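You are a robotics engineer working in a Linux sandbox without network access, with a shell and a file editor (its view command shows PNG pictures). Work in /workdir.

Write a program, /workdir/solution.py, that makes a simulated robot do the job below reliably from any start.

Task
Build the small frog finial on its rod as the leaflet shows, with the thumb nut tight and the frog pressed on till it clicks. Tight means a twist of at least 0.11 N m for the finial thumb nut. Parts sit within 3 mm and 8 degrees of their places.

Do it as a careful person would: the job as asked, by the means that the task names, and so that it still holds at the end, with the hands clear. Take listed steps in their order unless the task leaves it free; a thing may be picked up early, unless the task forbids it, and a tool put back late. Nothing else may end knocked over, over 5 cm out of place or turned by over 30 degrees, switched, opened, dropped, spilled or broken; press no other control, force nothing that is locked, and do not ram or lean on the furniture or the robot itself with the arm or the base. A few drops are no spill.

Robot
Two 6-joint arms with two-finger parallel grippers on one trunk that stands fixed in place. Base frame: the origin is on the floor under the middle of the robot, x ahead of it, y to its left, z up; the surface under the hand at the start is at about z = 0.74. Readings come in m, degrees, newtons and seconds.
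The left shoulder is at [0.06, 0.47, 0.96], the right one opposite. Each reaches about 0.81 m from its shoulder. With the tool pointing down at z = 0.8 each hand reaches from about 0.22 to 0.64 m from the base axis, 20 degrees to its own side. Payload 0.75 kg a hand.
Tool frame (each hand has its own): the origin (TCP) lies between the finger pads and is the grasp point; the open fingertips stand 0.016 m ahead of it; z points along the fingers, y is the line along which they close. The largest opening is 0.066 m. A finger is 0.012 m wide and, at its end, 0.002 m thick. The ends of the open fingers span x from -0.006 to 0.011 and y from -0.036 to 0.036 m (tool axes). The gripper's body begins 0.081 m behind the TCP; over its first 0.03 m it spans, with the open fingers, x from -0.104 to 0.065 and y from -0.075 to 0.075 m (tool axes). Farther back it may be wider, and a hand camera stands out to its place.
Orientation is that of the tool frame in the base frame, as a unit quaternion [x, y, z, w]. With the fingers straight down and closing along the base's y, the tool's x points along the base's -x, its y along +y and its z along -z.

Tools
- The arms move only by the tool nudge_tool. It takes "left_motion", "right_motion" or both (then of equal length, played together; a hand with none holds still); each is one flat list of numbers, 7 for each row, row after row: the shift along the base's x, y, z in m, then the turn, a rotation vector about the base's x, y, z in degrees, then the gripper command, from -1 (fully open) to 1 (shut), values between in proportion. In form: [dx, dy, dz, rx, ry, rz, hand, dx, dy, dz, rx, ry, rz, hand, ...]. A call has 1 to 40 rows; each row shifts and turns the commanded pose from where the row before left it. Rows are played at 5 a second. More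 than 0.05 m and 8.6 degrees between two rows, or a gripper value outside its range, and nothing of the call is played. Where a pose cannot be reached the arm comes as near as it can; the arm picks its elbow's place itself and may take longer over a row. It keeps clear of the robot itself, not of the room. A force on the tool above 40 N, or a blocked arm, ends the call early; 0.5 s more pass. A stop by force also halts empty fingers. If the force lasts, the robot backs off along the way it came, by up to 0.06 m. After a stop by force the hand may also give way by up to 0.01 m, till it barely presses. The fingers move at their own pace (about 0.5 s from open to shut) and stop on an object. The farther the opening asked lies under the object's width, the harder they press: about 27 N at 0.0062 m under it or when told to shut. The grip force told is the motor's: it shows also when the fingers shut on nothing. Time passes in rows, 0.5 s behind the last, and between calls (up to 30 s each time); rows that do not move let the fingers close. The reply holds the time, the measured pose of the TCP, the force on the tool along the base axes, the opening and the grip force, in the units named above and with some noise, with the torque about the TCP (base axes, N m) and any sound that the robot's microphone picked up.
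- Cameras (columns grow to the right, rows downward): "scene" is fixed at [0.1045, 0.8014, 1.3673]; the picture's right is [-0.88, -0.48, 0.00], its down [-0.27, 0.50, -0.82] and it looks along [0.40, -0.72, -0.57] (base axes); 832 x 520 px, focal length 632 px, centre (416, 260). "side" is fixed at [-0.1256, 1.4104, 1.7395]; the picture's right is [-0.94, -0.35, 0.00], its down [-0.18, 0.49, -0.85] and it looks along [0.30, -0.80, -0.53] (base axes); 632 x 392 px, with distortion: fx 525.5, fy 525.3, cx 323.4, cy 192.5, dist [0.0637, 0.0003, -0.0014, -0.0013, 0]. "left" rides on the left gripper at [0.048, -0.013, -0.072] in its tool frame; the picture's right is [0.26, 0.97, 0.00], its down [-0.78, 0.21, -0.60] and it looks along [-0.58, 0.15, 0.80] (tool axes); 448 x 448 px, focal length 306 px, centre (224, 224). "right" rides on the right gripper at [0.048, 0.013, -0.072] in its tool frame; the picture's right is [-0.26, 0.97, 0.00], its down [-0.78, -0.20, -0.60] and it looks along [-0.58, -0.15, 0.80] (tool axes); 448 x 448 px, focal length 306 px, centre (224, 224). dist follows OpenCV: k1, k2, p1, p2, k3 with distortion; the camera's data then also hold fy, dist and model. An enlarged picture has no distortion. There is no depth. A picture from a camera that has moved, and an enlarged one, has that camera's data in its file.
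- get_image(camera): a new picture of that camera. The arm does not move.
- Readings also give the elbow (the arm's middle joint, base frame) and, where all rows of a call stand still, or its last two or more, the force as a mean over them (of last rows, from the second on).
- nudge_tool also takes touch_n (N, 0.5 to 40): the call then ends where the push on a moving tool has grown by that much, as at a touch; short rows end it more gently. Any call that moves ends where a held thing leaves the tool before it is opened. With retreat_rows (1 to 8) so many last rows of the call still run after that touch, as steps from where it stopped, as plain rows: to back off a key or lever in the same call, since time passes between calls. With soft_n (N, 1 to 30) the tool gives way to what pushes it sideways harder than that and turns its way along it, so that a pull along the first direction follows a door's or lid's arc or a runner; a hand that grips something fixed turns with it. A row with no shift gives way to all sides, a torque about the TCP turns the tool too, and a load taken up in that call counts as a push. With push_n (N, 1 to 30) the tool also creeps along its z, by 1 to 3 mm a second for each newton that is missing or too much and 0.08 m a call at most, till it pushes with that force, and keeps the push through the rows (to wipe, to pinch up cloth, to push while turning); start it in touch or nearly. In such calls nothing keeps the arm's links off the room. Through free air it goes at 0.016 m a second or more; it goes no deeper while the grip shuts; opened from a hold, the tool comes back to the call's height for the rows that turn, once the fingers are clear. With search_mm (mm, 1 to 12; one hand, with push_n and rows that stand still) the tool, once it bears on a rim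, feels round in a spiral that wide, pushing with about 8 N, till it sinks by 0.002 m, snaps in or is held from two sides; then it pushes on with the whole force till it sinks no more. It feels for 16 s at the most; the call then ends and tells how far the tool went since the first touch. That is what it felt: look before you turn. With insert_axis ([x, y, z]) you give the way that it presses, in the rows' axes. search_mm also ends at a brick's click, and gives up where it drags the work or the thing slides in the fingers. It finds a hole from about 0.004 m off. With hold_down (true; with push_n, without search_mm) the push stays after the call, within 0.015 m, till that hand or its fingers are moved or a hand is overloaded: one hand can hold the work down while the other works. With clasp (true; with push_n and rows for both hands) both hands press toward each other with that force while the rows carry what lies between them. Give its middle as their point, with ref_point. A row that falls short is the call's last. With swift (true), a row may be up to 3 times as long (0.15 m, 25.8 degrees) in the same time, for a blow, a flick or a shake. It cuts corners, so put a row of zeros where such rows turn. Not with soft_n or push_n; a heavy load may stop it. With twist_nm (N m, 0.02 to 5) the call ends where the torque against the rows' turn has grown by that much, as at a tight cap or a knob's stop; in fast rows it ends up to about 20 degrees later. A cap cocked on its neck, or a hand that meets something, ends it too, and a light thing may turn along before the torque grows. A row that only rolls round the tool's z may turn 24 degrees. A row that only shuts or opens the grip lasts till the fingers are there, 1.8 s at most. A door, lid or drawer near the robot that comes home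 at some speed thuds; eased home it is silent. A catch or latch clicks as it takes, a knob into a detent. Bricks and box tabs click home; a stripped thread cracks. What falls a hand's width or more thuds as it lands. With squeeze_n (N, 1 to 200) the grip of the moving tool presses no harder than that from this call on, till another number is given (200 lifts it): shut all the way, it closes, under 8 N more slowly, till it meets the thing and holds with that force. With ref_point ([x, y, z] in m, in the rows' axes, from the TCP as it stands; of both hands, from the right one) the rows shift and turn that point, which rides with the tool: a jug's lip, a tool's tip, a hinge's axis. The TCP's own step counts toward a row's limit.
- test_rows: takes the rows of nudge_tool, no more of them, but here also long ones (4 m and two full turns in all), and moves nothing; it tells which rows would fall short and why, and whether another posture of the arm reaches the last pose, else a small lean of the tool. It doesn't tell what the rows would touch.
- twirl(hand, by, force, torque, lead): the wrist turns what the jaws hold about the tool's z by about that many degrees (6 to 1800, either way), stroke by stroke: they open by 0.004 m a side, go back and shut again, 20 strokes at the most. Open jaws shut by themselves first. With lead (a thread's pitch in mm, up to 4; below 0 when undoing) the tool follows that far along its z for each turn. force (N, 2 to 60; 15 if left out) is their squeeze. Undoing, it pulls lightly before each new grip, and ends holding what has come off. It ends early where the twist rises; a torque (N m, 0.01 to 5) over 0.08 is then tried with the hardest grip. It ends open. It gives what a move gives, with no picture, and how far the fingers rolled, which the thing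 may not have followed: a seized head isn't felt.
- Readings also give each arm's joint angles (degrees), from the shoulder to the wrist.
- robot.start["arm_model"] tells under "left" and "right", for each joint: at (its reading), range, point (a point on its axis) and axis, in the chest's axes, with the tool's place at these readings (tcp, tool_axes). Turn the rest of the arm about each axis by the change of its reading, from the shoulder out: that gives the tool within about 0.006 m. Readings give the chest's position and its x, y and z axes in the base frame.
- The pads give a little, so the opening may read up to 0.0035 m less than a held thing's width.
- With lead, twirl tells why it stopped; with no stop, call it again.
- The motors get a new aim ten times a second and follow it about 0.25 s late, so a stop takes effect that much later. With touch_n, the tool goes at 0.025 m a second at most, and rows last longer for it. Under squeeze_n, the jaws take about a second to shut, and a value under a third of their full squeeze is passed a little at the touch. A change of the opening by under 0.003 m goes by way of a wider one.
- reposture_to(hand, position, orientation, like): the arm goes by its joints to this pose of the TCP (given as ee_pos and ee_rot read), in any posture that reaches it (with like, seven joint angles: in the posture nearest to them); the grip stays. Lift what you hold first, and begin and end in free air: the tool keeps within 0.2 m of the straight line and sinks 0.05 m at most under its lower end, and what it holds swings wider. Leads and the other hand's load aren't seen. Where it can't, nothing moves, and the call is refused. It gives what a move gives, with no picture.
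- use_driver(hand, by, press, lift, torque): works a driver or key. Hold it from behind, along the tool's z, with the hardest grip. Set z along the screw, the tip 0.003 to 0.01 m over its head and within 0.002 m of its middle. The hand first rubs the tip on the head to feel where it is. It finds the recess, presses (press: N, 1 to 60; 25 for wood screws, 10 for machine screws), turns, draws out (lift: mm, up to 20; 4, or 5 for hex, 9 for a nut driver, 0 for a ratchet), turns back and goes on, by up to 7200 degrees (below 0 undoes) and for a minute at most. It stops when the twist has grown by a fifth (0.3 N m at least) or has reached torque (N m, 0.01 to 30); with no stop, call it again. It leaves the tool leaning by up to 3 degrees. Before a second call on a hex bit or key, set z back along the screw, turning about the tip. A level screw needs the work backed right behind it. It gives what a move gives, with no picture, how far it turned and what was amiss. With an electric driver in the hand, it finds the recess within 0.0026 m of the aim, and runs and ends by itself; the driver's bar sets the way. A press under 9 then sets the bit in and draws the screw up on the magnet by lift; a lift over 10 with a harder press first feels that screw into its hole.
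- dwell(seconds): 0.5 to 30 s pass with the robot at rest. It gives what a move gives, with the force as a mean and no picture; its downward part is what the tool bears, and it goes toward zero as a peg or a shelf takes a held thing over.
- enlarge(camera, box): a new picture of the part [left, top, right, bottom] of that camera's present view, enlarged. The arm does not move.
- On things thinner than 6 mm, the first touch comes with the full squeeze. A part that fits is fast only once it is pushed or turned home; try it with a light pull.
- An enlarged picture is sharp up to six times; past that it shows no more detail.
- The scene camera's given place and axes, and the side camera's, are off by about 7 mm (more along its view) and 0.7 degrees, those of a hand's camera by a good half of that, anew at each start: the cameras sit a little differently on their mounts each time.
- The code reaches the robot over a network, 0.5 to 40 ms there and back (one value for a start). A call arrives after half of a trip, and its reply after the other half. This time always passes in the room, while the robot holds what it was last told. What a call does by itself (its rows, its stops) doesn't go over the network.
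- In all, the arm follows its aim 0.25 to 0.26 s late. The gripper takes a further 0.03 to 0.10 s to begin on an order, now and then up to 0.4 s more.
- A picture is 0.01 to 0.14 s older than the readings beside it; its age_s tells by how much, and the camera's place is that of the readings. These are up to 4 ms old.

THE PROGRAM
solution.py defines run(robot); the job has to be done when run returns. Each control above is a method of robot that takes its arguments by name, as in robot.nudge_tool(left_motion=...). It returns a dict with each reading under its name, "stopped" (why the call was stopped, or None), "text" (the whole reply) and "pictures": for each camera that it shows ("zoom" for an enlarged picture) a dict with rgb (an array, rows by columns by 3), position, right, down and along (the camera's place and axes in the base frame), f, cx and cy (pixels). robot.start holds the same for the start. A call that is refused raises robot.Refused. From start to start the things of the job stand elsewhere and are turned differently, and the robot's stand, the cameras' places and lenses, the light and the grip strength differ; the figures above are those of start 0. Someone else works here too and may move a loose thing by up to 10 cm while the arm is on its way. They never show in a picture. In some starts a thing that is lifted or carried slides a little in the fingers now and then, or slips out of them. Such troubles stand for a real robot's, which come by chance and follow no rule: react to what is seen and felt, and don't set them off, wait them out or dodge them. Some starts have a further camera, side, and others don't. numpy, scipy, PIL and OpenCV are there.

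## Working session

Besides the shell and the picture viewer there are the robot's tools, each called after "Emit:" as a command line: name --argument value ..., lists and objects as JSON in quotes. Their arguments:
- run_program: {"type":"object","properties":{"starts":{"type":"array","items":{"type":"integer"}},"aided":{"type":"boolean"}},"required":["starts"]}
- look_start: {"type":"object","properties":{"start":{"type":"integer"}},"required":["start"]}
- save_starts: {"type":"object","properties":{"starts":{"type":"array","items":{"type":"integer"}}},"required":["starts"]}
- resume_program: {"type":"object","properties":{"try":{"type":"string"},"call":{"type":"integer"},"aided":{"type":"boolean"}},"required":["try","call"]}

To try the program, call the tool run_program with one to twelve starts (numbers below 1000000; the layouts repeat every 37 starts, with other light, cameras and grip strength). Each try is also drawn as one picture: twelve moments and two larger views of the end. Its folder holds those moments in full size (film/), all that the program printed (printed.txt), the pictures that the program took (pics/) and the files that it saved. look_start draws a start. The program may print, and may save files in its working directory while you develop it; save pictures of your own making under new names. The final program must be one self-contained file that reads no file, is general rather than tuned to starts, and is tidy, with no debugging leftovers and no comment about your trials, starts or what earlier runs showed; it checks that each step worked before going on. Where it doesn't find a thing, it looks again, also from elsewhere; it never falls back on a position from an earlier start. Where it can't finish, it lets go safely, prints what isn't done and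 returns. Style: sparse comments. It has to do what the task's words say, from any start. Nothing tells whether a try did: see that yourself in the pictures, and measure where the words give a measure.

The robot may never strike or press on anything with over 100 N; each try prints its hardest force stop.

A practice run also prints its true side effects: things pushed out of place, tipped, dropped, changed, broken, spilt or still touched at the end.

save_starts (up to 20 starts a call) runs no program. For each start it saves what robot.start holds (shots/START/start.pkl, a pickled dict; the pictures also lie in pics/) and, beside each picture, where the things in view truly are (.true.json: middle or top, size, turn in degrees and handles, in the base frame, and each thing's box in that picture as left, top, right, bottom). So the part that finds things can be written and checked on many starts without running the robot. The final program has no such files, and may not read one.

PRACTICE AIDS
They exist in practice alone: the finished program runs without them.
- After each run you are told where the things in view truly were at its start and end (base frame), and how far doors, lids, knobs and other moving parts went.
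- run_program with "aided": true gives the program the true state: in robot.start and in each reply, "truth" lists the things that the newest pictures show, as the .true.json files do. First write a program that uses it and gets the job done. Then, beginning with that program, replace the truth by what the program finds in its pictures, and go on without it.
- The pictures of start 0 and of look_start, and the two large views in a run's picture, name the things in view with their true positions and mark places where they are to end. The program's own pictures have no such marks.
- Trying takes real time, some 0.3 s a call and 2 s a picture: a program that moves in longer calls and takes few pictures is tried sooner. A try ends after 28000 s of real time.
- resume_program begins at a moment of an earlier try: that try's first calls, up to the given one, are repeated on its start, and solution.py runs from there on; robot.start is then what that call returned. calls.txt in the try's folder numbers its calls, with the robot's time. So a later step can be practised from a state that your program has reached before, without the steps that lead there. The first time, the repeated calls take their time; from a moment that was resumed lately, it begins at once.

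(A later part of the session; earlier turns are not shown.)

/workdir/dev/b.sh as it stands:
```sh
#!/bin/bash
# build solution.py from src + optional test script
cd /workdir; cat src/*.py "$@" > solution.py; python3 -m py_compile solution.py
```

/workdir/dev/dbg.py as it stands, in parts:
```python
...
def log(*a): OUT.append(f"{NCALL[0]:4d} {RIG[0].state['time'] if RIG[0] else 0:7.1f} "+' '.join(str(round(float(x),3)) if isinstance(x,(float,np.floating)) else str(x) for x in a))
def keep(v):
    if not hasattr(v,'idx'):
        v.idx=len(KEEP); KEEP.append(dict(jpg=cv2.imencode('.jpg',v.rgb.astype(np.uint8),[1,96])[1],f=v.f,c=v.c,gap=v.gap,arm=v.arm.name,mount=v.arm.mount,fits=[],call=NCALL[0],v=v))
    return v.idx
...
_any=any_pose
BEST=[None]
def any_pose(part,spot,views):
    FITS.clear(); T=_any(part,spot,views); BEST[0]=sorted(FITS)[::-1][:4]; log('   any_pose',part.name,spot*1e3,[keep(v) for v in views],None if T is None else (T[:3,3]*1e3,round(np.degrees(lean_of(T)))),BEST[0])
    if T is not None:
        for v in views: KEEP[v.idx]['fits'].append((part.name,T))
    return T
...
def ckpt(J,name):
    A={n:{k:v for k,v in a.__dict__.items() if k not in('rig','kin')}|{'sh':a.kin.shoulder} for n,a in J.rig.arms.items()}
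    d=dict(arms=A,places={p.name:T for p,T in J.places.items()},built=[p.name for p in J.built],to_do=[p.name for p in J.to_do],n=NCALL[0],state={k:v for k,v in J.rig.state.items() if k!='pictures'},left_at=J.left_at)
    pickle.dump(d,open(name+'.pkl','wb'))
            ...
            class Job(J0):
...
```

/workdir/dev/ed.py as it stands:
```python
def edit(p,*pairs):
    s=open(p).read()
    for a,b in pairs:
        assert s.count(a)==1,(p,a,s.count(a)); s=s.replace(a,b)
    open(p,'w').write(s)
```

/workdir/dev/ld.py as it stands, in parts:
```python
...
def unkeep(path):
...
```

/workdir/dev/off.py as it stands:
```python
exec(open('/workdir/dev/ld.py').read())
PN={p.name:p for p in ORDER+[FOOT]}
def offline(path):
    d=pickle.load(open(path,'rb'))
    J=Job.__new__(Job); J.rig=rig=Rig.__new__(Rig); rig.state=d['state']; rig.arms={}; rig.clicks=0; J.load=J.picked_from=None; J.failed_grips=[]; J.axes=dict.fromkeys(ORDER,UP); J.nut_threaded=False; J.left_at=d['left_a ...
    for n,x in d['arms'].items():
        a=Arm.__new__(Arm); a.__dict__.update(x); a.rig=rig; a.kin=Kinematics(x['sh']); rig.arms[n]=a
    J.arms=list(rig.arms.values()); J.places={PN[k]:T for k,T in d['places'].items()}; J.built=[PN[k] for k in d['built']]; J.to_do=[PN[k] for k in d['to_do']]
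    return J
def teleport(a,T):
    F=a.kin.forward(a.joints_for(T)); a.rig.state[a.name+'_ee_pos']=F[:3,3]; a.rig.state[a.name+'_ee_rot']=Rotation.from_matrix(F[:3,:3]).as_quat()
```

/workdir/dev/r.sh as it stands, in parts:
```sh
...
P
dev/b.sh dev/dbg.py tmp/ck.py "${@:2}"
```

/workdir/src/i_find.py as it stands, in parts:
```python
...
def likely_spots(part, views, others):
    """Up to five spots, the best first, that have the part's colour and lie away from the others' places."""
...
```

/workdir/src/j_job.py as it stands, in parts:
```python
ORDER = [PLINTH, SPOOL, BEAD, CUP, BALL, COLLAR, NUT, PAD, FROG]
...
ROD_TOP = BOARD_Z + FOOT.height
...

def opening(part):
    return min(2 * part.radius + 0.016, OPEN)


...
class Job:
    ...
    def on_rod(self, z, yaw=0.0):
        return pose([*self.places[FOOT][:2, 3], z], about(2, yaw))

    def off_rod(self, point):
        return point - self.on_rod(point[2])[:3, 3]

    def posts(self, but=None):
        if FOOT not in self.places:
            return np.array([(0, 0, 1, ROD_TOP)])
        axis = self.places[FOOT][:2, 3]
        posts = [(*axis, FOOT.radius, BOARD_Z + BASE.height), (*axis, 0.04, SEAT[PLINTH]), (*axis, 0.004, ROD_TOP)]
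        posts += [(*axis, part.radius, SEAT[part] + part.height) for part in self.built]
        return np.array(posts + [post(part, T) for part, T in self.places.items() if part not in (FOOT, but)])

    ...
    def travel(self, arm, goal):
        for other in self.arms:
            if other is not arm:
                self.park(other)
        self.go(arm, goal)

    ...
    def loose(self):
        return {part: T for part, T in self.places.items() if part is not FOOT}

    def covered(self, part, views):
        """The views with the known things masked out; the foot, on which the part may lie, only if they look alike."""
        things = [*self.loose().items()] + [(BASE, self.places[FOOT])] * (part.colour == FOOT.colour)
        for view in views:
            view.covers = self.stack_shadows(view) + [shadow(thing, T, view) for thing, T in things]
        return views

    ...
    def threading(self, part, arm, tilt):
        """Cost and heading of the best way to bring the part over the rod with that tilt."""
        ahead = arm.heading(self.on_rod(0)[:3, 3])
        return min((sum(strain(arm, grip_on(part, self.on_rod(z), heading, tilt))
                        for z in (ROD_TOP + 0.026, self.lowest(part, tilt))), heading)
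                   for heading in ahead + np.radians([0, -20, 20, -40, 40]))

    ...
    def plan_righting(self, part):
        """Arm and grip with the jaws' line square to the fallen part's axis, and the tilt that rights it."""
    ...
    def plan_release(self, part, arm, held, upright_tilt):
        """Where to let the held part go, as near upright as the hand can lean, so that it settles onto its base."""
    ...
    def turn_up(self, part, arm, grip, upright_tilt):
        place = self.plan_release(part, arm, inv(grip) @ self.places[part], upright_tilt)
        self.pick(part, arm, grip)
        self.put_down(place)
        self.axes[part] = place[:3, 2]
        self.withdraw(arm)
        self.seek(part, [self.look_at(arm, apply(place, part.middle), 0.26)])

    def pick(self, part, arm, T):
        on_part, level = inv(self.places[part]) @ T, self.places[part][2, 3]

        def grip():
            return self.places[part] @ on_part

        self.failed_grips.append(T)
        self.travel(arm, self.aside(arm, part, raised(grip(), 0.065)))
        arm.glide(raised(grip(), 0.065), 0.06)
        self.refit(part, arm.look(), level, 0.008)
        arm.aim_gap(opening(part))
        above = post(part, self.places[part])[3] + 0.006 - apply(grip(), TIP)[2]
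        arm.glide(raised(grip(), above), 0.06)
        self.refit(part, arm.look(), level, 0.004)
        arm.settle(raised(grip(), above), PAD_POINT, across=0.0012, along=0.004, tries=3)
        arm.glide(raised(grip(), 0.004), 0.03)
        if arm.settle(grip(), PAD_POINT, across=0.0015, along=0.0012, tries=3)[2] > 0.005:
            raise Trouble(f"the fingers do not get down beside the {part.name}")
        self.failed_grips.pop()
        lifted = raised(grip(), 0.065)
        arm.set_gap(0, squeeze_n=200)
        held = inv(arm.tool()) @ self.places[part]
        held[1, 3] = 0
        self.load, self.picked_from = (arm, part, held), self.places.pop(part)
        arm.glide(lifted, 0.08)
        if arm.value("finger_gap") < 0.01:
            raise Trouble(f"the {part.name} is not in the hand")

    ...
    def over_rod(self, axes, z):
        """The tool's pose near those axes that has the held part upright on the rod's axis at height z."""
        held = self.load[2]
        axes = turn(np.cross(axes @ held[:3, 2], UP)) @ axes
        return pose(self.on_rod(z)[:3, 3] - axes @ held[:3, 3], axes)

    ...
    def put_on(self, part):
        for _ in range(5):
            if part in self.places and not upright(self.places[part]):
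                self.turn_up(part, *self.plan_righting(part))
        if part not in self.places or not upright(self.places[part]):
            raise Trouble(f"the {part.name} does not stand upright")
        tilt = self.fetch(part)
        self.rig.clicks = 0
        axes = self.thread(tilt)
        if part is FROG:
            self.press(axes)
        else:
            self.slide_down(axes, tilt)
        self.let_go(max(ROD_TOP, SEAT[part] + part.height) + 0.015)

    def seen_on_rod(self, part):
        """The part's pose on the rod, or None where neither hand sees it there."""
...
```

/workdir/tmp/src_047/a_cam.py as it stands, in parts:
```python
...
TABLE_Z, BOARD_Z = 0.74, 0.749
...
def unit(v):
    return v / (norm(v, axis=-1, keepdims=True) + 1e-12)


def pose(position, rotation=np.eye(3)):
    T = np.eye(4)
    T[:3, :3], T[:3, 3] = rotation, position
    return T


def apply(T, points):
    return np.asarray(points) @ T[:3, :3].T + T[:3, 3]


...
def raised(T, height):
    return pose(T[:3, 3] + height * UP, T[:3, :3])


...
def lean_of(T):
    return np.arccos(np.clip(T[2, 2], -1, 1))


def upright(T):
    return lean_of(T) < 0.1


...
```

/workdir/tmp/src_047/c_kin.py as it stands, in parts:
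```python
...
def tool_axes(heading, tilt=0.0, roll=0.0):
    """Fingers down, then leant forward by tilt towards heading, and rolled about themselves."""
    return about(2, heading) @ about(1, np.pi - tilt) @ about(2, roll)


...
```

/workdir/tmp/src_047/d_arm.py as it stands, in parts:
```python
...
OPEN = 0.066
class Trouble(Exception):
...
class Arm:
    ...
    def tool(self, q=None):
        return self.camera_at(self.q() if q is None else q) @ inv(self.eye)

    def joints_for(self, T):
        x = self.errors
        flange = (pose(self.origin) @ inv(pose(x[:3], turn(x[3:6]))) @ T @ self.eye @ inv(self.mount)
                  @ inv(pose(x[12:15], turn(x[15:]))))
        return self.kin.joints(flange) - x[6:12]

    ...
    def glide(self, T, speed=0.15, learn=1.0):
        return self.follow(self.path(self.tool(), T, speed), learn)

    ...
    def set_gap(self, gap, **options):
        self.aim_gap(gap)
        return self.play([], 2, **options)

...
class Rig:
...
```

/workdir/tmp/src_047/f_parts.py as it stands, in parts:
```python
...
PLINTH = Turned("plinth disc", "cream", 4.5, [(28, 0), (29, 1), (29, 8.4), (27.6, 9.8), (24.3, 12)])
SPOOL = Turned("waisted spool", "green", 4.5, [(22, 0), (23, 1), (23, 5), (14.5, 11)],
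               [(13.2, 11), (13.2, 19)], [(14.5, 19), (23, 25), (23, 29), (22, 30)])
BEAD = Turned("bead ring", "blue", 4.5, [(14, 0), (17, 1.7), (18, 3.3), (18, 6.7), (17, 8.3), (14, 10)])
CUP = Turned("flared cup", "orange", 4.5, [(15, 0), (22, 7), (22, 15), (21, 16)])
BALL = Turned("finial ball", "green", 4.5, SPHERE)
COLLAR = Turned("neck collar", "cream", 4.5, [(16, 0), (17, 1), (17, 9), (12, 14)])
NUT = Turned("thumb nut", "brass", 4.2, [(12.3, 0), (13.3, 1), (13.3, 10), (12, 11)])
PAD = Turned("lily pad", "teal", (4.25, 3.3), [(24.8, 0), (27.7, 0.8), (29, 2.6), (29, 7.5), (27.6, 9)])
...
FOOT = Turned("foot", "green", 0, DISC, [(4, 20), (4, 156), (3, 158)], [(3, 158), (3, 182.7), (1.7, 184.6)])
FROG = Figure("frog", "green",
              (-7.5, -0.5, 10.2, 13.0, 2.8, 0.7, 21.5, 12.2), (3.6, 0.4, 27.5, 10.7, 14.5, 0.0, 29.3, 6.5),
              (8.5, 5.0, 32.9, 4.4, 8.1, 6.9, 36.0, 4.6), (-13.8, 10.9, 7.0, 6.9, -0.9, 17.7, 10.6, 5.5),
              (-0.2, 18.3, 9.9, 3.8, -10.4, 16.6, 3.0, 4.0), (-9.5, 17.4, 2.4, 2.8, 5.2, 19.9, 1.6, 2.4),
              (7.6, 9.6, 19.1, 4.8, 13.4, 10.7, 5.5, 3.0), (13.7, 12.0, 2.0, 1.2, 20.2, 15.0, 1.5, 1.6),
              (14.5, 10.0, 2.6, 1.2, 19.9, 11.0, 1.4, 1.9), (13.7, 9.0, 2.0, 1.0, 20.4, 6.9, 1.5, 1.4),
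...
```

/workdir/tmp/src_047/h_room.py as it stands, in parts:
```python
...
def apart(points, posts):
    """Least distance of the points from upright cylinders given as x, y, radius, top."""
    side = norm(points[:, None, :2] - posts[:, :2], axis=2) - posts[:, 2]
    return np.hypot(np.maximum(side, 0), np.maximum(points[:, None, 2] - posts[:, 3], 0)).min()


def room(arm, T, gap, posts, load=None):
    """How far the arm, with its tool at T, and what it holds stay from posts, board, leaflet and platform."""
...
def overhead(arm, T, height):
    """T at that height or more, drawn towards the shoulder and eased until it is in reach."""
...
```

```bash
cd /workdir && python3 - <<'E'
exec(open('dev/ed.py').read())
edit('src/j_job.py',
('''        self.failed_grips.append(T)
        self.travel(arm, self.aside(arm, part, raised(grip(), 0.065)))
        arm.glide(raised(grip(), 0.065), 0.06)
''','''        self.failed_grips.append(T)
        out = self.off_rod(apply(self.places[part], part.middle))
        beside_rod = 0.012 < norm(out) < 0.08
        outside = overhead(arm, pose(0.04 * unit(out)) @ raised(T, 0.065), 0)
        self.travel(arm, outside if beside_rod else raised(T, 0.065))
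        if beside_rod:
            arm.glide(raised(T, 0.065), 0.06)
'''),
('''        arm.glide(lifted, 0.08)
''','''        for goal in [lifted, outside] if beside_rod else [lifted]:
            arm.glide(goal, 0.08)
'''),
('''            if part in self.places and not upright(self.places[part]):
                self.turn_up(part, *self.plan_righting(part))
        if part not in self.places or not upright(self.places[part]):
''','''            if part in self.places and fallen(self.places[part]):
                self.turn_up(part, *self.plan_righting(part))
        if part not in self.places or fallen(self.places[part]):
'''),
('''def opening(part):''','''def fallen(place):
    """Whether a part in that place is tipped over, or lies on top of another thing."""
    return not upright(place) or 0.004 < place[2, 3] - BOARD_Z < 0.06


def opening(part):'''),
)
edit('dev/dbg.py',
('def any_pose(part,spot,views):\n    FITS.clear(); T=_any(part,spot,views);','def any_pose(part,spot,views,pr):\n    FITS.clear(); T=_any(part,spot,views,pr);'),
("log('   any_pose',part.name,spot*1e3,","log('   any_pose',part.name,pr,spot*1e3,"))
E
cat > tmp/f2.py <<'E'
exec(open('dev/off.py').read())
import time
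V=unkeep('runs/047_start61/keep.pkl')
J=offline('runs/047_start61/mount_disc.pkl')
J.places.pop(PLINTH)
sv=[v for v in V[16:28]]
print([s*1e3 for s in likely_spots(PLINTH,J.covered(PLINTH,sv),J.loose())])
spot=likely_spots(PLINTH,J.covered(PLINTH,sv),J.loose())[0]
vs=J.covered(PLINTH,[V[i] for i in (28,29,30)])
t=time.time(); T=any_pose(PLINTH,spot,vs,int(apart(spot[None],J.posts())<PLINTH.radius)); print(time.time()-t,(T[:3,3]-J.places[FOOT][:3,3])*1e3,np.degrees(lean_of(T)))
J.places[PLINTH]=T
t=time.time(); arm,G,ut=J.plan_righting(PLINTH); print(time.time()-t,arm.name,G,ut,room(arm,G,.066,J.posts(PLINTH)),np.degrees(arm.joints_for(G)))
print(J.plan_release(PLINTH,arm,inv(G)@T,ut))
E
python3 tmp/f2.py
```

```text
[array([ 80., -76., 749.]), array([ 152., -304.,  749.]), array([ 104., -172.,  749.]), array([  72., -276.,  749.]), array([ 164., -344.,  749.])]
6.496370792388916 [-23.09 -28.54  19.34] 21.63479270605941
0.4752686023712158 right [[ 0.55  0.79  0.28  0.07]
 [ 0.7  -0.62  0.36 -0.08]
 [ 0.46  0.   -0.89  0.78]
 [ 0.    0.    0.    1.  ]] -0.10236717859124957 0.005472611209197953 [ 21.4   36.03  97.71  36.18  25.61 120.94]
[[ 0.78 -0.62 -0.   -0.03]
 [ 0.62  0.78 -0.   -0.05]
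 [ 0.   -0.    1.    0.75]
 [ 0.    0.    0.    1.  ]]
```

```bash
cd /workdir && cat > tmp/f3.py <<'E'
exec(open('dev/off.py').read())
import time
for p in ['runs/037_start12/mount_nut.pkl','runs/037_start19/mount_nut.pkl']:
    J=offline(p); T=J.places[NUT]; print(T[:3,3]*1e3,np.degrees(lean_of(T)))
    t=time.time(); arm,G,ut=J.plan_righting(NUT); print(time.time()-t,arm.name,G[:3,3]*1e3,G[:3,2],G[2,1],ut)
E
python3 tmp/f3.py; grep -A2 "plan_righting" runs/037_start1[29]/log.txt | grep -A1 -E "\-> plan_r" | cut -c1-200
cat > tmp/t26.py <<'E'
TRUE={'plinth disc':PLINTH,'waisted spool':SPOOL,'bead ring':BEAD,'flared cup':CUP,'finial ball':BALL,'neck collar':COLLAR,'finial thumb nut':NUT,'lily pad':PAD,'weighted finial foot':FOOT,'little frog':FROG}
TR={}; NM={v:k for k,v in TRUE.items()}
_c3=Rig.call
def c3(self,control,**k):
    r=_c3(self,control,**k)
    for t in r.get('truth') or []: TR[t['name']]=t
    if NCALL[0]>1150 or self.state['time']>2300: raise KeyError('too long')
    return r
Rig.call=c3
def tr(P):
    t=TR.get(NM[P]); f=TR.get(NM[FOOT])
    return t and (((np.array(t['centre'])-f['centre'])*[1,1,0]+[0,0,t['centre'][2]-BOARD_Z])*1e3,t.get('tilt'))
_seek=Job.seek
def seek2(self,part,views):
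    _seek(self,part,views); T=self.places.get(part)
    print('  seek',NCALL[0],part.name,None if T is None else ((apply(T,part.middle)-self.on_rod(BOARD_Z)[:3,3])*1e3,round(np.degrees(lean_of(T)))),'true',tr(part))
Job.seek=seek2
_th=Job.thread; DROP=[]; RNG=[]
def th2(J,tilt):
    arm,part,_=J.load
    if not RNG:
        RNG.append(np.random.default_rng(int(abs(J.places[FOOT][0,3])*1e7))); DROP.extend(RNG[0].choice([p for p in ORDER if p is not BALL],3,replace=False))
    if part in DROP:
        DROP.remove(part); r=RNG[0]
        axes=tool_axes(J.threading(part,arm,tilt)[1],tilt); G=J.over_rod(axes,ROD_TOP+0.022)
        d=unit((arm.tool()-G)[:3,3]*[1,1,0])*r.uniform(.035,.085)
        J.travel(arm,overhead(arm,pose(d)@G,0)); print('DROP',part.name,NCALL[0],d*1e3); ckpt(J,'drop_'+part.name.split()[-1])
        arm.set_gap(OPEN); J.load=None; raise Trouble('dropped')
    return _th(J,tilt)
Job.thread=th2
_rec=Job.recover; NR={}
def rec2(J,part,st):
    NR[part]=NR.get(part,0)+1
    if NR[part]>3: raise KeyError('stuck')
    _rec(J,part,st)
Job.recover=rec2
_seat=Job.seat
def seat2(self,part):
    if RNG and not DROP and part in self.to_do and self.seen_on_rod(part) is not None: print(part.name,'on rod',tr(part)); raise KeyError('test over')
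    _seat(self,part)
Job.seat=seat2
_pe=traceback.print_exc
traceback.print_exc=lambda file=None: print(repr(sys.exc_info()[1])) if isinstance(sys.exc_info()[1],KeyError) and isinstance(sys.exc_info()[1].args[0],str) else _pe(file=file)
E
dev/b.sh dev/dbg.py tmp/t26.py
```

```text
[-177.87  -75.9   746.9 ] 31.10237005047165
0.26032519340515137 right [-182.44  -75.96  762.12] [ 0.46  0.01 -0.89] 0.0 -0.06287321825596441
[-178.     24.38  747.04] 31.137688045151794
0.6190469264984131 left [-182.99   24.47  761.74] [ 0.5  -0.01 -0.87] 0.0 -0.01985640224847617
runs/037_start12/log.txt: 219   638.2   -> plan_righting (right [-182.   -76.   762.5] -0.1065)
runs/037_start12/log.txt- 219   638.2 plan_release thumb nut right [ 2.8  0.  15.9] -0.1065
runs/037_start12/log.txt- 219   638.2   -> plan_release [  -3.9 -202.3  749. ]
--
--
runs/037_start19/log.txt: 170   387.9   -> plan_righting (left [-183.    24.5  761.7] -0.0199)
runs/037_start19/log.txt- 170   387.9 plan_release thumb nut left [ 3.  -0.  15.2] -0.0199
runs/037_start19/log.txt- 170   387.9   -> plan_release [ -2.9 251.7 749. ]
```

Emit:
run_program --starts '[61,38,40,44,46,50,57,58,60,62]' --aided true

```text
start 61: the program ran to its end; ended at 1233 s after 700 calls; force stops 0; side effects: none; picture: runs/048_start61/film.png
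truly, at the start (base frame, m): weighted finial foot middle [0.554, -0.189, 0.841], turned -42.0 degrees; plinth disc middle [0.351, -0.415, 0.755], turned -70.0 degrees; waisted spool middle [0.419, 0.094, 0.764], turned -67.0 degrees; bead ring middle [0.3, -0.119, 0.754], turned -23.0 degrees; flared cup middle [0.571, -0.375, 0.757], turned -171.0 degrees; finial ball middle [0.326, 0.136, 0.774], turned 109.0 degrees; neck collar middle [0.491, 0.039, 0.756], turned -96.0 degrees; lily pad middle [0.521, 0.127, 0.753], turned 32.0 degrees; finial thumb nut middle [0.412, 0.173, 0.754], turned 69.0 degrees; little frog middle [0.447, -0.372, 0.768], turned 46.0 degrees; finial project board middle [0.46, -0.141, 0.744], turned -91.0 degrees; finial leaflet middle [0.771, -0.17, 0.873], turned -90.0 degrees
truly, at the end (base frame, m): weighted finial foot middle [0.555, -0.19, 0.841], turned -42.0 degrees; plinth disc middle [0.555, -0.19, 0.775], turned -5.0 degrees; waisted spool middle [0.555, -0.189, 0.796], turned -43.0 degrees; bead ring middle [0.555, -0.189, 0.816], turned -43.0 degrees; flared cup middle [0.555, -0.189, 0.829], turned -152.0 degrees; finial ball middle [0.554, -0.19, 0.862], turned 67.0 degrees; neck collar middle [0.555, -0.189, 0.894], turned 41.0 degrees; lily pad middle [0.555, -0.19, 0.916], turned 75.0 degrees; finial thumb nut middle [0.555, -0.19, 0.906], turned -4.0 degrees; little frog middle [0.447, -0.372, 0.768], turned 46.0 degrees; finial project board middle [0.46, -0.141, 0.744], turned -91.0 degrees; finial leaflet middle [0.771, -0.17, 0.873], turned -90.0 degrees
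DROP waisted spool 46 [-36.3  72.2  -0. ]
Attempt 1 with the waisted spool: dropped.
  seek 69 waisted spool (array([-33.7,  74.1,  15. ]), 0) true (array([-33.,  74.,  15.]), 0)
DROP neck collar 174 [-13.1  44.1  -0. ]
Attempt 1 with the neck collar: dropped.
  seek 200 neck collar (array([-44.3, 187.9,   7. ]), 180) true (array([-42., 188.,   7.]), 180)
  seek 231 neck collar (array([-104.9,  198.3,    7. ]), 0) true (array([-102.,  199.,    7.]), 0)
DROP lily pad 479 [-48.8  30.4  -0. ]
Attempt 1 with the lily pad: dropped.
  seek 503 lily pad (array([-71. ,  48. ,   4.5]), 0) true (array([-70.,  50.,   4.]), 0)
lily pad on rod (array([  0.,   0., 167.]), 0)
KeyError('test over')
calls 537 time 1233.3 cpu 108 real 1142

start 38: the program ran to its end; ended at 1648 s after 908 calls; force stops 0; side effects: none; picture: runs/048_start38/film.png
truly, at the start (base frame, m): weighted finial foot middle [0.58, -0.134, 0.841], turned 94.0 degrees; plinth disc middle [0.558, -0.323, 0.755], turned -168.0 degrees; waisted spool middle [0.306, 0.252, 0.764], turned -174.0 degrees; bead ring middle [0.323, -0.036, 0.754], turned -16.0 degrees; flared cup middle [0.309, -0.269, 0.757], turned 112.0 degrees; finial ball middle [0.36, 0.182, 0.774], turned -14.0 degrees; neck collar middle [0.366, -0.154, 0.756], turned 79.0 degrees; lily pad middle [0.557, 0.207, 0.753], turned -81.0 degrees; finial thumb nut middle [0.479, 0.117, 0.754], turned -132.0 degrees; little frog middle [0.424, -0.342, 0.768], turned 76.0 degrees; finial project board middle [0.463, -0.026, 0.744], turned -91.0 degrees
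truly, at the end (base frame, m): weighted finial foot middle [0.582, -0.134, 0.841], turned 92.0 degrees; plinth disc middle [0.581, -0.134, 0.775], turned 175.0 degrees; waisted spool middle [0.582, -0.134, 0.796], turned -136.0 degrees; bead ring middle [0.582, -0.134, 0.816], turned -45.0 degrees; flared cup middle [0.583, -0.134, 0.829], turned -60.0 degrees; finial ball middle [0.583, -0.134, 0.862], turned -37.0 degrees; neck collar middle [0.582, -0.134, 0.894], turned 89.0 degrees; lily pad middle [0.582, -0.134, 0.916], turned -150.0 degrees; finial thumb nut middle [0.582, -0.134, 0.906], turned 149.0 degrees; little frog middle [0.425, -0.342, 0.768], turned 76.0 degrees; finial project board middle [0.463, -0.026, 0.744], turned -91.0 degrees; finial leaflet middle [0.772, -0.038, 0.873], turned -89.0 degrees
DROP waisted spool 59 [-38.7  27.2  -0. ]
Attempt 1 with the waisted spool: dropped.
  seek 84 waisted spool (array([-245.9,  253.3,   21.8]), 90) true (array([-241.,  259.,   22.]), 90)
  seek 110 waisted spool (array([-121.8, -130.1,   15. ]), 0) true (array([-125., -127.,   15.]), 0)
DROP flared cup 165 [-52.2 -26.9  -0. ]
Attempt 1 with the flared cup: dropped.
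  seek 193 flared cup (array([-50.4, -35.9,  15.7]), 42) true (array([-51., -35.,  16.]), 43)
  seek 217 flared cup (array([-125.6, -123.7,    8. ]), 0) true (array([-128., -121.,    8.]), 0)
Attempt 1 with the finial ball: the finial ball is not seen where it was.
  seek 280 finial ball (array([-232.3,  150.6,   25. ]), 0) true (array([-229.,  155.,   25.]), 0)
DROP lily pad 639 [-58.4  28.6  -0. ]
Attempt 1 with the lily pad: dropped.
  seek 665 lily pad (array([-59.7,  29.2,  13.1]), 21) true (array([-59.,  31.,  13.]), 20)
  seek 694 lily pad (array([-101.6, -146.6,    4.5]), 0) true (array([-105., -144.,    4.]), 0)
lily pad on rod (array([  0.,   0., 167.]), 0)
KeyError('test over')
calls 710 time 1647.5 cpu 133 real 1655

start 40: the program ran to its end; ended at 1735 s after 1011 calls; force stops 0; side effects: none; picture: runs/048_start40/film.png
truly, at the start (base frame, m): weighted finial foot middle [0.516, -0.042, 0.841], turned -89.0 degrees; plinth disc middle [0.561, -0.267, 0.755], turned -28.0 degrees; waisted spool middle [0.425, 0.297, 0.764], turned 105.0 degrees; bead ring middle [0.61, 0.087, 0.754], turned -43.0 degrees; flared cup middle [0.307, -0.318, 0.757], turned 120.0 degrees; finial ball middle [0.408, -0.003, 0.774], turned 14.0 degrees; neck collar middle [0.594, -0.153, 0.756], turned 105.0 degrees; lily pad middle [0.321, -0.008, 0.753], turned -59.0 degrees; finial thumb nut middle [0.469, 0.145, 0.754], turned -146.0 degrees; little frog middle [0.441, -0.235, 0.768], turned 143.0 degrees; finial project board middle [0.466, -0.043, 0.744], turned -89.0 degrees
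truly, at the end (base frame, m): weighted finial foot middle [0.517, -0.041, 0.841], turned -91.0 degrees; plinth disc middle [0.517, -0.041, 0.775], turned -23.0 degrees; waisted spool middle [0.516, -0.041, 0.796], turned -72.0 degrees; bead ring middle [0.517, -0.04, 0.816], turned -57.0 degrees; flared cup middle [0.516, -0.041, 0.829], turned 71.0 degrees; finial ball middle [0.516, -0.041, 0.862], turned 0.0 degrees; neck collar middle [0.517, -0.04, 0.894], turned 95.0 degrees; lily pad middle [0.516, -0.041, 0.916], turned -75.0 degrees; finial thumb nut middle [0.517, -0.041, 0.906], turned 116.0 degrees; little frog middle [0.518, -0.04, 0.941], turned 132.0 degrees; finial project board middle [0.466, -0.043, 0.744], turned -89.0 degrees; finial leaflet middle [0.774, 0.0, 0.873], turned -93.0 degrees
DROP waisted spool 59 [-67.1  44.3  -0. ]
Attempt 1 with the waisted spool: dropped.
  seek 85 waisted spool (array([-42.3,  74.8,  21.9]), 90) true (array([-43.,  74.,  22.]), 90)
  seek 113 waisted spool (array([-43.4, 306.4,  15. ]), 180) true (array([-47., 306.,  15.]), 180)
  seek 136 waisted spool (array([-94.8, 315.9,  21.8]), 90) true (array([-98., 315.,  22.]), 90)
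  seek 162 waisted spool (array([-59.8, 295.4,  15. ]), 0) true (array([-63., 295.,  15.]), 0)
DROP flared cup 231 [-22.7 -29.5  -0. ]
Attempt 1 with the flared cup: dropped.
  seek 255 flared cup (array([-181. , -173.4,    8. ]), 0) true (array([-180., -176.,    8.]), 0)
DROP frog 740 [-17.9 -44.6  -0. ]
Attempt 1 with the frog: dropped.
  seek 766 frog (array([-179.4,  -86.9,   14.3]), 128) true (array([-181.,  -91.,   13.]), 128)
  seek 794 frog (array([ -42.2, -307.7,   16.2]), 0) true (array([ -39., -309.,   19.]), 0)
frog on rod (array([  1.,   1., 192.]), 0)
KeyError('test over')
calls 815 time 1734.7 cpu 152 real 1730

start 44: the program ran to its end; ended at 1292 s after 523 calls; force stops 0; side effects: none; picture: runs/048_start44/film.png
truly, at the start (base frame, m): weighted finial foot middle [0.562, 0.062, 0.841], turned -111.0 degrees; plinth disc middle [0.358, -0.013, 0.755], turned 120.0 degrees; waisted spool middle [0.445, -0.055, 0.764], turned 61.0 degrees; bead ring middle [0.566, 0.345, 0.754], turned 95.0 degrees; flared cup middle [0.485, -0.271, 0.757], turned 84.0 degrees; finial ball middle [0.602, 0.183, 0.774], turned 26.0 degrees; neck collar middle [0.5, -0.167, 0.756], turned -60.0 degrees; lily pad middle [0.429, 0.082, 0.753], turned 161.0 degrees; finial thumb nut middle [0.511, 0.307, 0.754], turned -101.0 degrees; little frog middle [0.568, -0.205, 0.768], turned 0.0 degrees; finial project board middle [0.47, 0.065, 0.744], turned -90.0 degrees
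truly, at the end (base frame, m): weighted finial foot middle [0.562, 0.062, 0.841], turned -111.0 degrees; plinth disc middle [0.562, 0.061, 0.775], turned 144.0 degrees; waisted spool middle [0.562, 0.062, 0.796], turned 74.0 degrees; bead ring middle [0.561, 0.062, 0.816], turned -10.0 degrees; flared cup middle [0.561, 0.062, 0.829], turned 131.0 degrees; finial ball middle [0.561, 0.062, 0.862], turned 15.0 degrees; neck collar middle [0.492, 0.032, 0.756], turned 24.0 degrees; lily pad middle [0.429, 0.082, 0.753], turned 161.0 degrees; finial thumb nut middle [0.511, 0.307, 0.754], turned -101.0 degrees; little frog middle [0.568, -0.205, 0.768], turned 0.0 degrees; finial project board middle [0.47, 0.065, 0.744], turned -90.0 degrees; finial leaflet middle [0.776, 0.12, 0.873], turned -88.0 degrees
DROP bead ring 71 [-0.1 69.1 -0. ]
Attempt 1 with the bead ring: dropped.
  seek 96 bead ring (array([ 1. , 67.7, 11. ]), 25) true (array([ 1., 68., 11.]), 26)
  seek 122 bead ring (array([-98.4, 156.7,   5. ]), 0) true (array([-98., 156.,   5.]), 0)
DROP neck collar 224 [-72.9 -28.   -0. ]
Attempt 1 with the neck collar: dropped.
  seek 264 neck collar None true (array([-70., -30.,   7.]), 0)
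Attempt 2 with the neck collar: the neck collar is not seen on the rod.
  seek 307 neck collar None true (array([-70., -30.,   7.]), 0)
Attempt 3 with the neck collar: the neck collar is not seen on the rod.
  seek 349 neck collar None true (array([-70., -30.,   7.]), 0)
Attempt 4 with the neck collar: the neck collar is not seen on the rod.
KeyError('stuck')
calls 353 time 1292.4 cpu 183 real 1050

start 46: the program ran to its end; ended at 1277 s after 391 calls; force stops 0; side effects: none; picture: runs/048_start46/film.png
truly, at the start (base frame, m): weighted finial foot middle [0.478, 0.046, 0.841], turned 47.0 degrees; plinth disc middle [0.506, -0.231, 0.755], turned -41.0 degrees; waisted spool middle [0.429, 0.175, 0.764], turned -174.0 degrees; bead ring middle [0.361, 0.155, 0.754], turned 93.0 degrees; flared cup middle [0.481, -0.105, 0.757], turned -111.0 degrees; finial ball middle [0.28, 0.174, 0.774], turned -126.0 degrees; neck collar middle [0.363, 0.087, 0.756], turned -103.0 degrees; lily pad middle [0.28, 0.002, 0.753], turned -95.0 degrees; finial thumb nut middle [0.336, 0.329, 0.754], turned 162.0 degrees; little frog middle [0.42, -0.222, 0.768], turned -37.0 degrees; finial project board middle [0.414, 0.046, 0.744], turned -89.0 degrees; finial leaflet middle [0.719, 0.118, 0.873], turned -90.0 degrees
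truly, at the end (base frame, m): weighted finial foot middle [0.478, 0.046, 0.841], turned 47.0 degrees; plinth disc middle [0.483, 0.003, 0.772], turned -118.0 degrees; waisted spool middle [0.429, 0.175, 0.764], turned -174.0 degrees; bead ring middle [0.361, 0.155, 0.754], turned 93.0 degrees; flared cup middle [0.481, -0.105, 0.757], turned -111.0 degrees; finial ball middle [0.28, 0.174, 0.774], turned -126.0 degrees; neck collar middle [0.363, 0.087, 0.756], turned -103.0 degrees; lily pad middle [0.28, 0.002, 0.753], turned -95.0 degrees; finial thumb nut middle [0.336, 0.329, 0.754], turned 162.0 degrees; little frog middle [0.42, -0.222, 0.768], turned -37.0 degrees; finial project board middle [0.414, 0.046, 0.744], turned -89.0 degrees; finial leaflet middle [0.719, 0.118, 0.873], turned -90.0 degrees
  seek 14 flared cup None true (array([   3., -151.,    8.]), 0)
  seek 34 neck collar None true (array([-115.,   41.,    7.]), 0)
  seek 47 flared cup None true (array([   3., -151.,    8.]), 0)
  seek 67 neck collar None true (array([-115.,   41.,    7.]), 0)
  seek 81 flared cup None true (array([   3., -151.,    8.]), 0)
DROP plinth disc 91 [  4.4 -53.3  -0. ]
Attempt 1 with the plinth disc: dropped.
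  seek 132 plinth disc None true (array([  5., -43.,  23.]), 24)
Attempt 2 with the plinth disc: the plinth disc is not seen on the rod.
  seek 177 plinth disc None true (array([  5., -43.,  23.]), 24)
Attempt 3 with the plinth disc: the plinth disc is not seen on the rod.
  seek 221 plinth disc None true (array([  5., -43.,  23.]), 24)
Attempt 4 with the plinth disc: the plinth disc is not seen on the rod.
KeyError('stuck')
calls 225 time 1277.4 cpu 207 real 970

start 50: the program ran to its end; ended at 1151 s after 548 calls; force stops 0; side effects: none; picture: runs/048_start50/film.png
truly, at the start (base frame, m): weighted finial foot middle [0.359, 0.123, 0.841], turned 179.0 degrees; plinth disc middle [0.317, 0.021, 0.755], turned -103.0 degrees; waisted spool middle [0.56, 0.414, 0.764], turned 65.0 degrees; bead ring middle [0.299, 0.325, 0.754], turned 138.0 degrees; flared cup middle [0.342, -0.186, 0.757], turned -101.0 degrees; finial ball middle [0.427, 0.359, 0.774], turned 28.0 degrees; neck collar middle [0.31, -0.122, 0.756], turned 54.0 degrees; lily pad middle [0.395, 0.246, 0.753], turned -56.0 degrees; finial thumb nut middle [0.6, 0.127, 0.754], turned -4.0 degrees; little frog middle [0.537, 0.07, 0.768], turned -166.0 degrees; finial project board middle [0.46, 0.129, 0.744], turned -91.0 degrees
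truly, at the end (base frame, m): weighted finial foot middle [0.359, 0.124, 0.841], turned 179.0 degrees; plinth disc middle [0.359, 0.123, 0.775], turned -77.0 degrees; waisted spool middle [0.359, 0.124, 0.796], turned 23.0 degrees; bead ring middle [0.359, 0.123, 0.816], turned 119.0 degrees; flared cup middle [0.359, 0.124, 0.829], turned 120.0 degrees; finial ball middle [0.358, 0.124, 0.862], turned -8.0 degrees; neck collar middle [0.359, 0.123, 0.894], turned -30.0 degrees; lily pad middle [0.395, 0.246, 0.753], turned -56.0 degrees; finial thumb nut middle [0.61, 0.058, 0.754], turned -2.0 degrees; little frog middle [0.537, 0.07, 0.768], turned -166.0 degrees; finial project board middle [0.46, 0.129, 0.744], turned -91.0 degrees
DROP flared cup 110 [-15.7 -51.6  -0. ]
Attempt 1 with the flared cup: dropped.
  seek 132 flared cup (array([-21.6, -95.9,   8. ]), 180) true (array([-23., -96.,   8.]), 180)
  seek 153 flared cup None true (array([ 105., -307.,    8.]), 0)
Attempt 2 with the flared cup: the flared cup does not stand upright.
  seek 175 flared cup (array([ 108., -306.,    8.]), 0) true (array([ 105., -307.,    8.]), 0)
DROP neck collar 243 [-14.2 -75.   -0. ]
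Attempt 1 with the neck collar: dropped.
  seek 266 neck collar (array([-10.8, -79.9,   7. ]), 0) true (array([-12., -80.,   7.]), 0)
Attempt 1 with the thumb nut: the thumb nut is not seen where it was.
  seek 334 thumb nut (array([251.8, -63.4,   5.5]), 0) true (array([251., -66.,   5.]), 0)
Attempt 2 with the thumb nut: the thumb nut is out of reach.
  seek 357 thumb nut (array([251.5, -63.3,   5.5]), 0) true (array([251., -66.,   5.]), 0)
Attempt 3 with the thumb nut: the thumb nut is out of reach.
  seek 380 thumb nut (array([251.8, -63.4,   5.5]), 0) true (array([251., -66.,   5.]), 0)
Attempt 4 with the thumb nut: the thumb nut is out of reach.
KeyError('stuck')
calls 382 time 1151.0 cpu 149 real 975

start 57: the program ran to its end; ended at 1650 s after 858 calls; force stops 0; side effects: finial frog was dropped, not set down; finial plinth was dropped, not set down; finial spool was dropped, not set down; picture: runs/048_start57/film.png
truly, at the start (base frame, m): weighted finial foot middle [0.36, -0.009, 0.841], turned 10.0 degrees; plinth disc middle [0.382, -0.254, 0.755], turned 165.0 degrees; waisted spool middle [0.57, 0.196, 0.764], turned -153.0 degrees; bead ring middle [0.597, 0.098, 0.754], turned -73.0 degrees; flared cup middle [0.569, -0.083, 0.757], turned 82.0 degrees; finial ball middle [0.573, 0.015, 0.774], turned -63.0 degrees; neck collar middle [0.497, -0.144, 0.756], turned 149.0 degrees; lily pad middle [0.392, 0.18, 0.753], turned 94.0 degrees; finial thumb nut middle [0.555, 0.272, 0.754], turned 5.0 degrees; little frog middle [0.543, -0.289, 0.768], turned 157.0 degrees; finial project board middle [0.47, 0.015, 0.744], turned -90.0 degrees
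truly, at the end (base frame, m): weighted finial foot middle [0.358, 0.003, 0.841], turned 0.0 degrees; plinth disc middle [0.359, 0.003, 0.775], turned -3.0 degrees; waisted spool middle [0.359, 0.003, 0.796], turned -78.0 degrees; bead ring middle [0.359, 0.003, 0.816], turned -94.0 degrees; flared cup middle [0.359, 0.003, 0.829], turned 91.0 degrees; finial ball middle [0.359, 0.003, 0.862], turned -92.0 degrees; neck collar middle [0.359, 0.003, 0.894], turned 157.0 degrees; lily pad middle [0.358, 0.002, 0.916], turned 78.0 degrees; finial thumb nut middle [0.358, 0.003, 0.906], turned -84.0 degrees; little frog middle [0.358, 0.002, 0.941], turned -33.0 degrees; finial project board middle [0.47, 0.015, 0.744], turned -90.0 degrees
DROP plinth disc 24 [  4.5 -50.5  -0. ]
Attempt 1 with the plinth disc: dropped.
  seek 48 plinth disc (array([ 93.4, -41.7,   6. ]), 180) true (array([ 93., -42.,   6.]), 180)
  seek 73 plinth disc (array([  54.1, -213.8,    6. ]), 0) true (array([  54., -214.,    6.]), 0)
Attempt 2 with the plinth disc: the plinth disc is not seen where it was.
  seek 99 plinth disc (array([ 114.9, -201.7,    6. ]), 0) true (array([ 115., -202.,    6.]), 0)
DROP waisted spool 130 [51.1 49.4 -0. ]
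Attempt 1 with the waisted spool: dropped.
  seek 153 waisted spool (array([112.4,  93.5,  15. ]), 180) true (array([112.,  94.,  15.]), 180)
  seek 178 waisted spool (array([ 65.2, 298.4,  21.8]), 90) true (array([ 65., 299.,  22.]), 90)
  seek 202 waisted spool (array([103.9, 318.2,  15. ]), 0) true (array([104., 318.,  15.]), 0)
Attempt 1 with the thumb nut: the thumb nut is not seen between the fingers.
DROP frog 571 [ 25.7 -41.3  -0. ]
Attempt 1 with the frog: dropped.
  seek 598 frog (array([  56.6, -192.1,   14.4]), 128) true (array([  56., -195.,   13.]), 128)
  seek 620 frog (array([ 112.6, -278.7,   16.2]), 0) true (array([ 113., -278.,   19.]), 0)
frog on rod (array([  0.,  -1., 192.]), 0)
KeyError('test over')
calls 641 time 1649.8 cpu 160 real 1483

start 58: the program ran to its end; ended at 993 s after 498 calls; force stops 0; side effects: none; picture: runs/048_start58/film.png
truly, at the start (base frame, m): weighted finial foot middle [0.519, 0.095, 0.841], turned 113.0 degrees; plinth disc middle [0.334, -0.057, 0.755], turned -97.0 degrees; waisted spool middle [0.403, 0.12, 0.764], turned 55.0 degrees; bead ring middle [0.452, 0.395, 0.754], turned 161.0 degrees; flared cup middle [0.514, -0.14, 0.757], turned 1.0 degrees; finial ball middle [0.571, 0.31, 0.774], turned -174.0 degrees; neck collar middle [0.507, -0.037, 0.756], turned 38.0 degrees; lily pad middle [0.382, 0.461, 0.753], turned 93.0 degrees; finial thumb nut middle [0.333, 0.14, 0.754], turned -136.0 degrees; little frog middle [0.306, -0.137, 0.768], turned -73.0 degrees; finial project board middle [0.468, 0.14, 0.744], turned -90.0 degrees; finial leaflet middle [0.769, 0.181, 0.873], turned -87.0 degrees
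truly, at the end (base frame, m): weighted finial foot middle [0.519, 0.095, 0.841], turned 113.0 degrees; plinth disc middle [0.519, 0.095, 0.775], turned 17.0 degrees; waisted spool middle [0.519, 0.095, 0.796], turned 53.0 degrees; bead ring middle [0.518, 0.095, 0.816], turned 134.0 degrees; flared cup middle [0.519, 0.095, 0.829], turned 44.0 degrees; finial ball middle [0.519, 0.096, 0.862], turned 164.0 degrees; neck collar middle [0.52, 0.095, 0.894], turned 75.0 degrees; lily pad middle [0.382, 0.461, 0.753], turned 93.0 degrees; finial thumb nut middle [0.519, 0.095, 0.914], turned -112.0 degrees; little frog middle [0.306, -0.137, 0.768], turned -73.0 degrees; finial project board middle [0.468, 0.14, 0.744], turned -90.0 degrees; finial leaflet middle [0.769, 0.181, 0.873], turned -87.0 degrees
DROP plinth disc 24 [-54.7 -44.   -0. ]
Attempt 1 with the plinth disc: dropped.
  seek 48 plinth disc (array([-48.1, -47.1,  14.8]), 20) true (array([-48., -47.,  15.]), 20)
  seek 74 plinth disc (array([-54.3, 122.2,   6. ]), 0) true (array([-55., 122.,   6.]), 0)
DROP waisted spool 106 [-37.3   8.4  -0. ]
Attempt 1 with the waisted spool: dropped.
  seek 130 waisted spool (array([-60.7,   9.6,  24.8]), 38) true (array([-61.,  10.,  25.]), 38)
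  seek 158 waisted spool (array([-56.5, 122.7,  15. ]), 0) true (array([-57., 123.,  15.]), 0)
DROP thumb nut 314 [-52.9  13.9  -0. ]
Attempt 1 with the thumb nut: dropped.
  seek 338 thumb nut (array([-197.5,   54.1,    5.5]), 0) true (array([-198.,   53.,    5.]), 0)
thumb nut on rod (array([  0.,   0., 165.]), 0)
KeyError('test over')
calls 359 time 993.1 cpu 102 real 887

start 60: the program ran to its end; ended at 1935 s after 707 calls; force stops 0; side effects: none; picture: runs/048_start60/film.png
truly, at the start (base frame, m): weighted finial foot middle [0.559, 0.115, 0.841], turned -170.0 degrees; plinth disc middle [0.47, -0.154, 0.755], turned 20.0 degrees; waisted spool middle [0.598, 0.271, 0.764], turned 101.0 degrees; bead ring middle [0.323, 0.243, 0.754], turned 91.0 degrees; flared cup middle [0.554, -0.066, 0.757], turned 74.0 degrees; finial ball middle [0.443, 0.273, 0.774], turned -1.0 degrees; neck collar middle [0.367, -0.123, 0.756], turned -116.0 degrees; lily pad middle [0.363, 0.48, 0.753], turned 20.0 degrees; finial thumb nut middle [0.303, 0.178, 0.754], turned 10.0 degrees; little frog middle [0.403, 0.077, 0.768], turned 118.0 degrees; finial project board middle [0.456, 0.169, 0.744], turned -89.0 degrees
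truly, at the end (base frame, m): weighted finial foot middle [0.559, 0.115, 0.841], turned -170.0 degrees; plinth disc middle [0.559, 0.115, 0.775], turned 69.0 degrees; waisted spool middle [0.558, 0.115, 0.796], turned 86.0 degrees; bead ring middle [0.559, 0.115, 0.816], turned -95.0 degrees; flared cup middle [0.559, 0.115, 0.829], turned 119.0 degrees; finial ball middle [0.559, 0.115, 0.862], turned 21.0 degrees; neck collar middle [0.367, -0.123, 0.756], turned -116.0 degrees; lily pad middle [0.363, 0.479, 0.753], turned 20.0 degrees; finial thumb nut middle [0.303, 0.178, 0.754], turned 10.0 degrees; little frog middle [0.403, 0.077, 0.768], turned 118.0 degrees; finial project board middle [0.456, 0.169, 0.744], turned -89.0 degrees; finial leaflet middle [0.769, 0.093, 0.873], turned -90.0 degrees
  seek 34 neck collar None true (array([-192., -238.,    7.]), 0)
  seek 66 neck collar None true (array([-192., -238.,    7.]), 0)
  seek 100 neck collar None true (array([-192., -238.,    7.]), 0)
DROP bead ring 175 [-40.7  10.4  -0. ]
Attempt 1 with the bead ring: dropped.
  seek 202 bead ring (array([-60.6,  12.4,  15. ]), 49) true (array([-56.,  10.,  15.]), 51)
  seek 233 bead ring (array([-105.3,  353.8,    5. ]), 0) true (array([-109.,  353.,    5.]), 0)
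Attempt 1 with the neck collar: the neck collar is not seen on the rod.
  seek 367 neck collar None true (array([-192., -238.,    7.]), 0)
Attempt 2 with the neck collar: the neck collar is not seen on the rod.
  seek 413 neck collar None true (array([-192., -238.,    7.]), 0)
Attempt 3 with the neck collar: the neck collar is not seen on the rod.
  seek 459 neck collar None true (array([-192., -238.,    7.]), 0)
Attempt 4 with the neck collar: the neck collar stands 3 mm above its seat.
KeyError('stuck')
calls 461 time 1935.5 cpu 282 real 1612

start 62: the program ran to its end; ended at 1573 s after 846 calls; force stops 0; side effects: finial spool was dropped, not set down; finial plinth was dropped, not set down; finial frog was dropped, not set down; picture: runs/048_start62/film.png
truly, at the start (base frame, m): weighted finial foot middle [0.339, -0.029, 0.841], turned -174.0 degrees; plinth disc middle [0.536, -0.049, 0.755], turned -71.0 degrees; waisted spool middle [0.447, -0.076, 0.764], turned -160.0 degrees; bead ring middle [0.456, 0.163, 0.754], turned -102.0 degrees; flared cup middle [0.374, -0.242, 0.757], turned -137.0 degrees; finial ball middle [0.551, 0.079, 0.774], turned 52.0 degrees; neck collar middle [0.378, 0.194, 0.756], turned -162.0 degrees; lily pad middle [0.541, 0.254, 0.753], turned -107.0 degrees; finial thumb nut middle [0.335, 0.068, 0.754], turned 82.0 degrees; little frog middle [0.289, -0.236, 0.768], turned 94.0 degrees; finial project board middle [0.42, 0.015, 0.744], turned -90.0 degrees
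truly, at the end (base frame, m): weighted finial foot middle [0.34, -0.028, 0.841], turned -175.0 degrees; plinth disc middle [0.34, -0.029, 0.775], turned -135.0 degrees; waisted spool middle [0.34, -0.029, 0.796], turned 68.0 degrees; bead ring middle [0.34, -0.028, 0.816], turned -129.0 degrees; flared cup middle [0.34, -0.028, 0.829], turned -121.0 degrees; finial ball middle [0.34, -0.028, 0.862], turned 25.0 degrees; neck collar middle [0.34, -0.028, 0.894], turned 174.0 degrees; lily pad middle [0.339, -0.029, 0.916], turned -143.0 degrees; finial thumb nut middle [0.34, -0.028, 0.906], turned 37.0 degrees; little frog middle [0.339, -0.029, 0.941], turned -30.0 degrees; finial project board middle [0.42, 0.015, 0.744], turned -90.0 degrees
DROP plinth disc 23 [42.6 -5.1 -0. ]
Attempt 1 with the plinth disc: dropped.
  seek 45 plinth disc (array([109.6,   2.4,   6. ]), 180) true (array([109.,   2.,   7.]), 177)
  seek 73 plinth disc (array([ 91.5, 358.5,   6. ]), 0) true (array([ 91., 359.,   6.]), 0)
DROP waisted spool 103 [ 37.3 -17.4  -0. ]
Attempt 1 with the waisted spool: dropped.
  seek 127 waisted spool (array([ 78.3, -34.6,  21.7]), 90) true (array([ 79., -35.,  22.]), 90)
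  seek 151 waisted spool (array([  99.9, -124.4,   21.8]), 90) true (array([ 100., -124.,   22.]), 90)
  seek 176 waisted spool (array([  85.9, -117. ,   15. ]), 180) true (array([  86., -117.,   15.]), 180)
  seek 202 waisted spool (array([ 151.1, -269. ,   21.7]), 90) true (array([ 151., -269.,   22.]), 90)
  seek 232 waisted spool (array([  71.3, -102.6,   15. ]), 0) true (array([  71., -102.,   15.]), 0)
DROP frog 581 [-17.6 -70.9  -0. ]
Attempt 1 with the frog: dropped.
  seek 607 frog (array([ -41.7, -115.9,   14.5]), 128) true (array([ -41., -119.,   13.]), 128)
  seek 628 frog (array([  77.8, -247.7,   16.2]), 0) true (array([  77., -247.,   19.]), 0)
frog on rod (array([ -1.,  -1., 192.]), 0)
KeyError('test over')
calls 646 time 1573.2 cpu 161 real 1480
```

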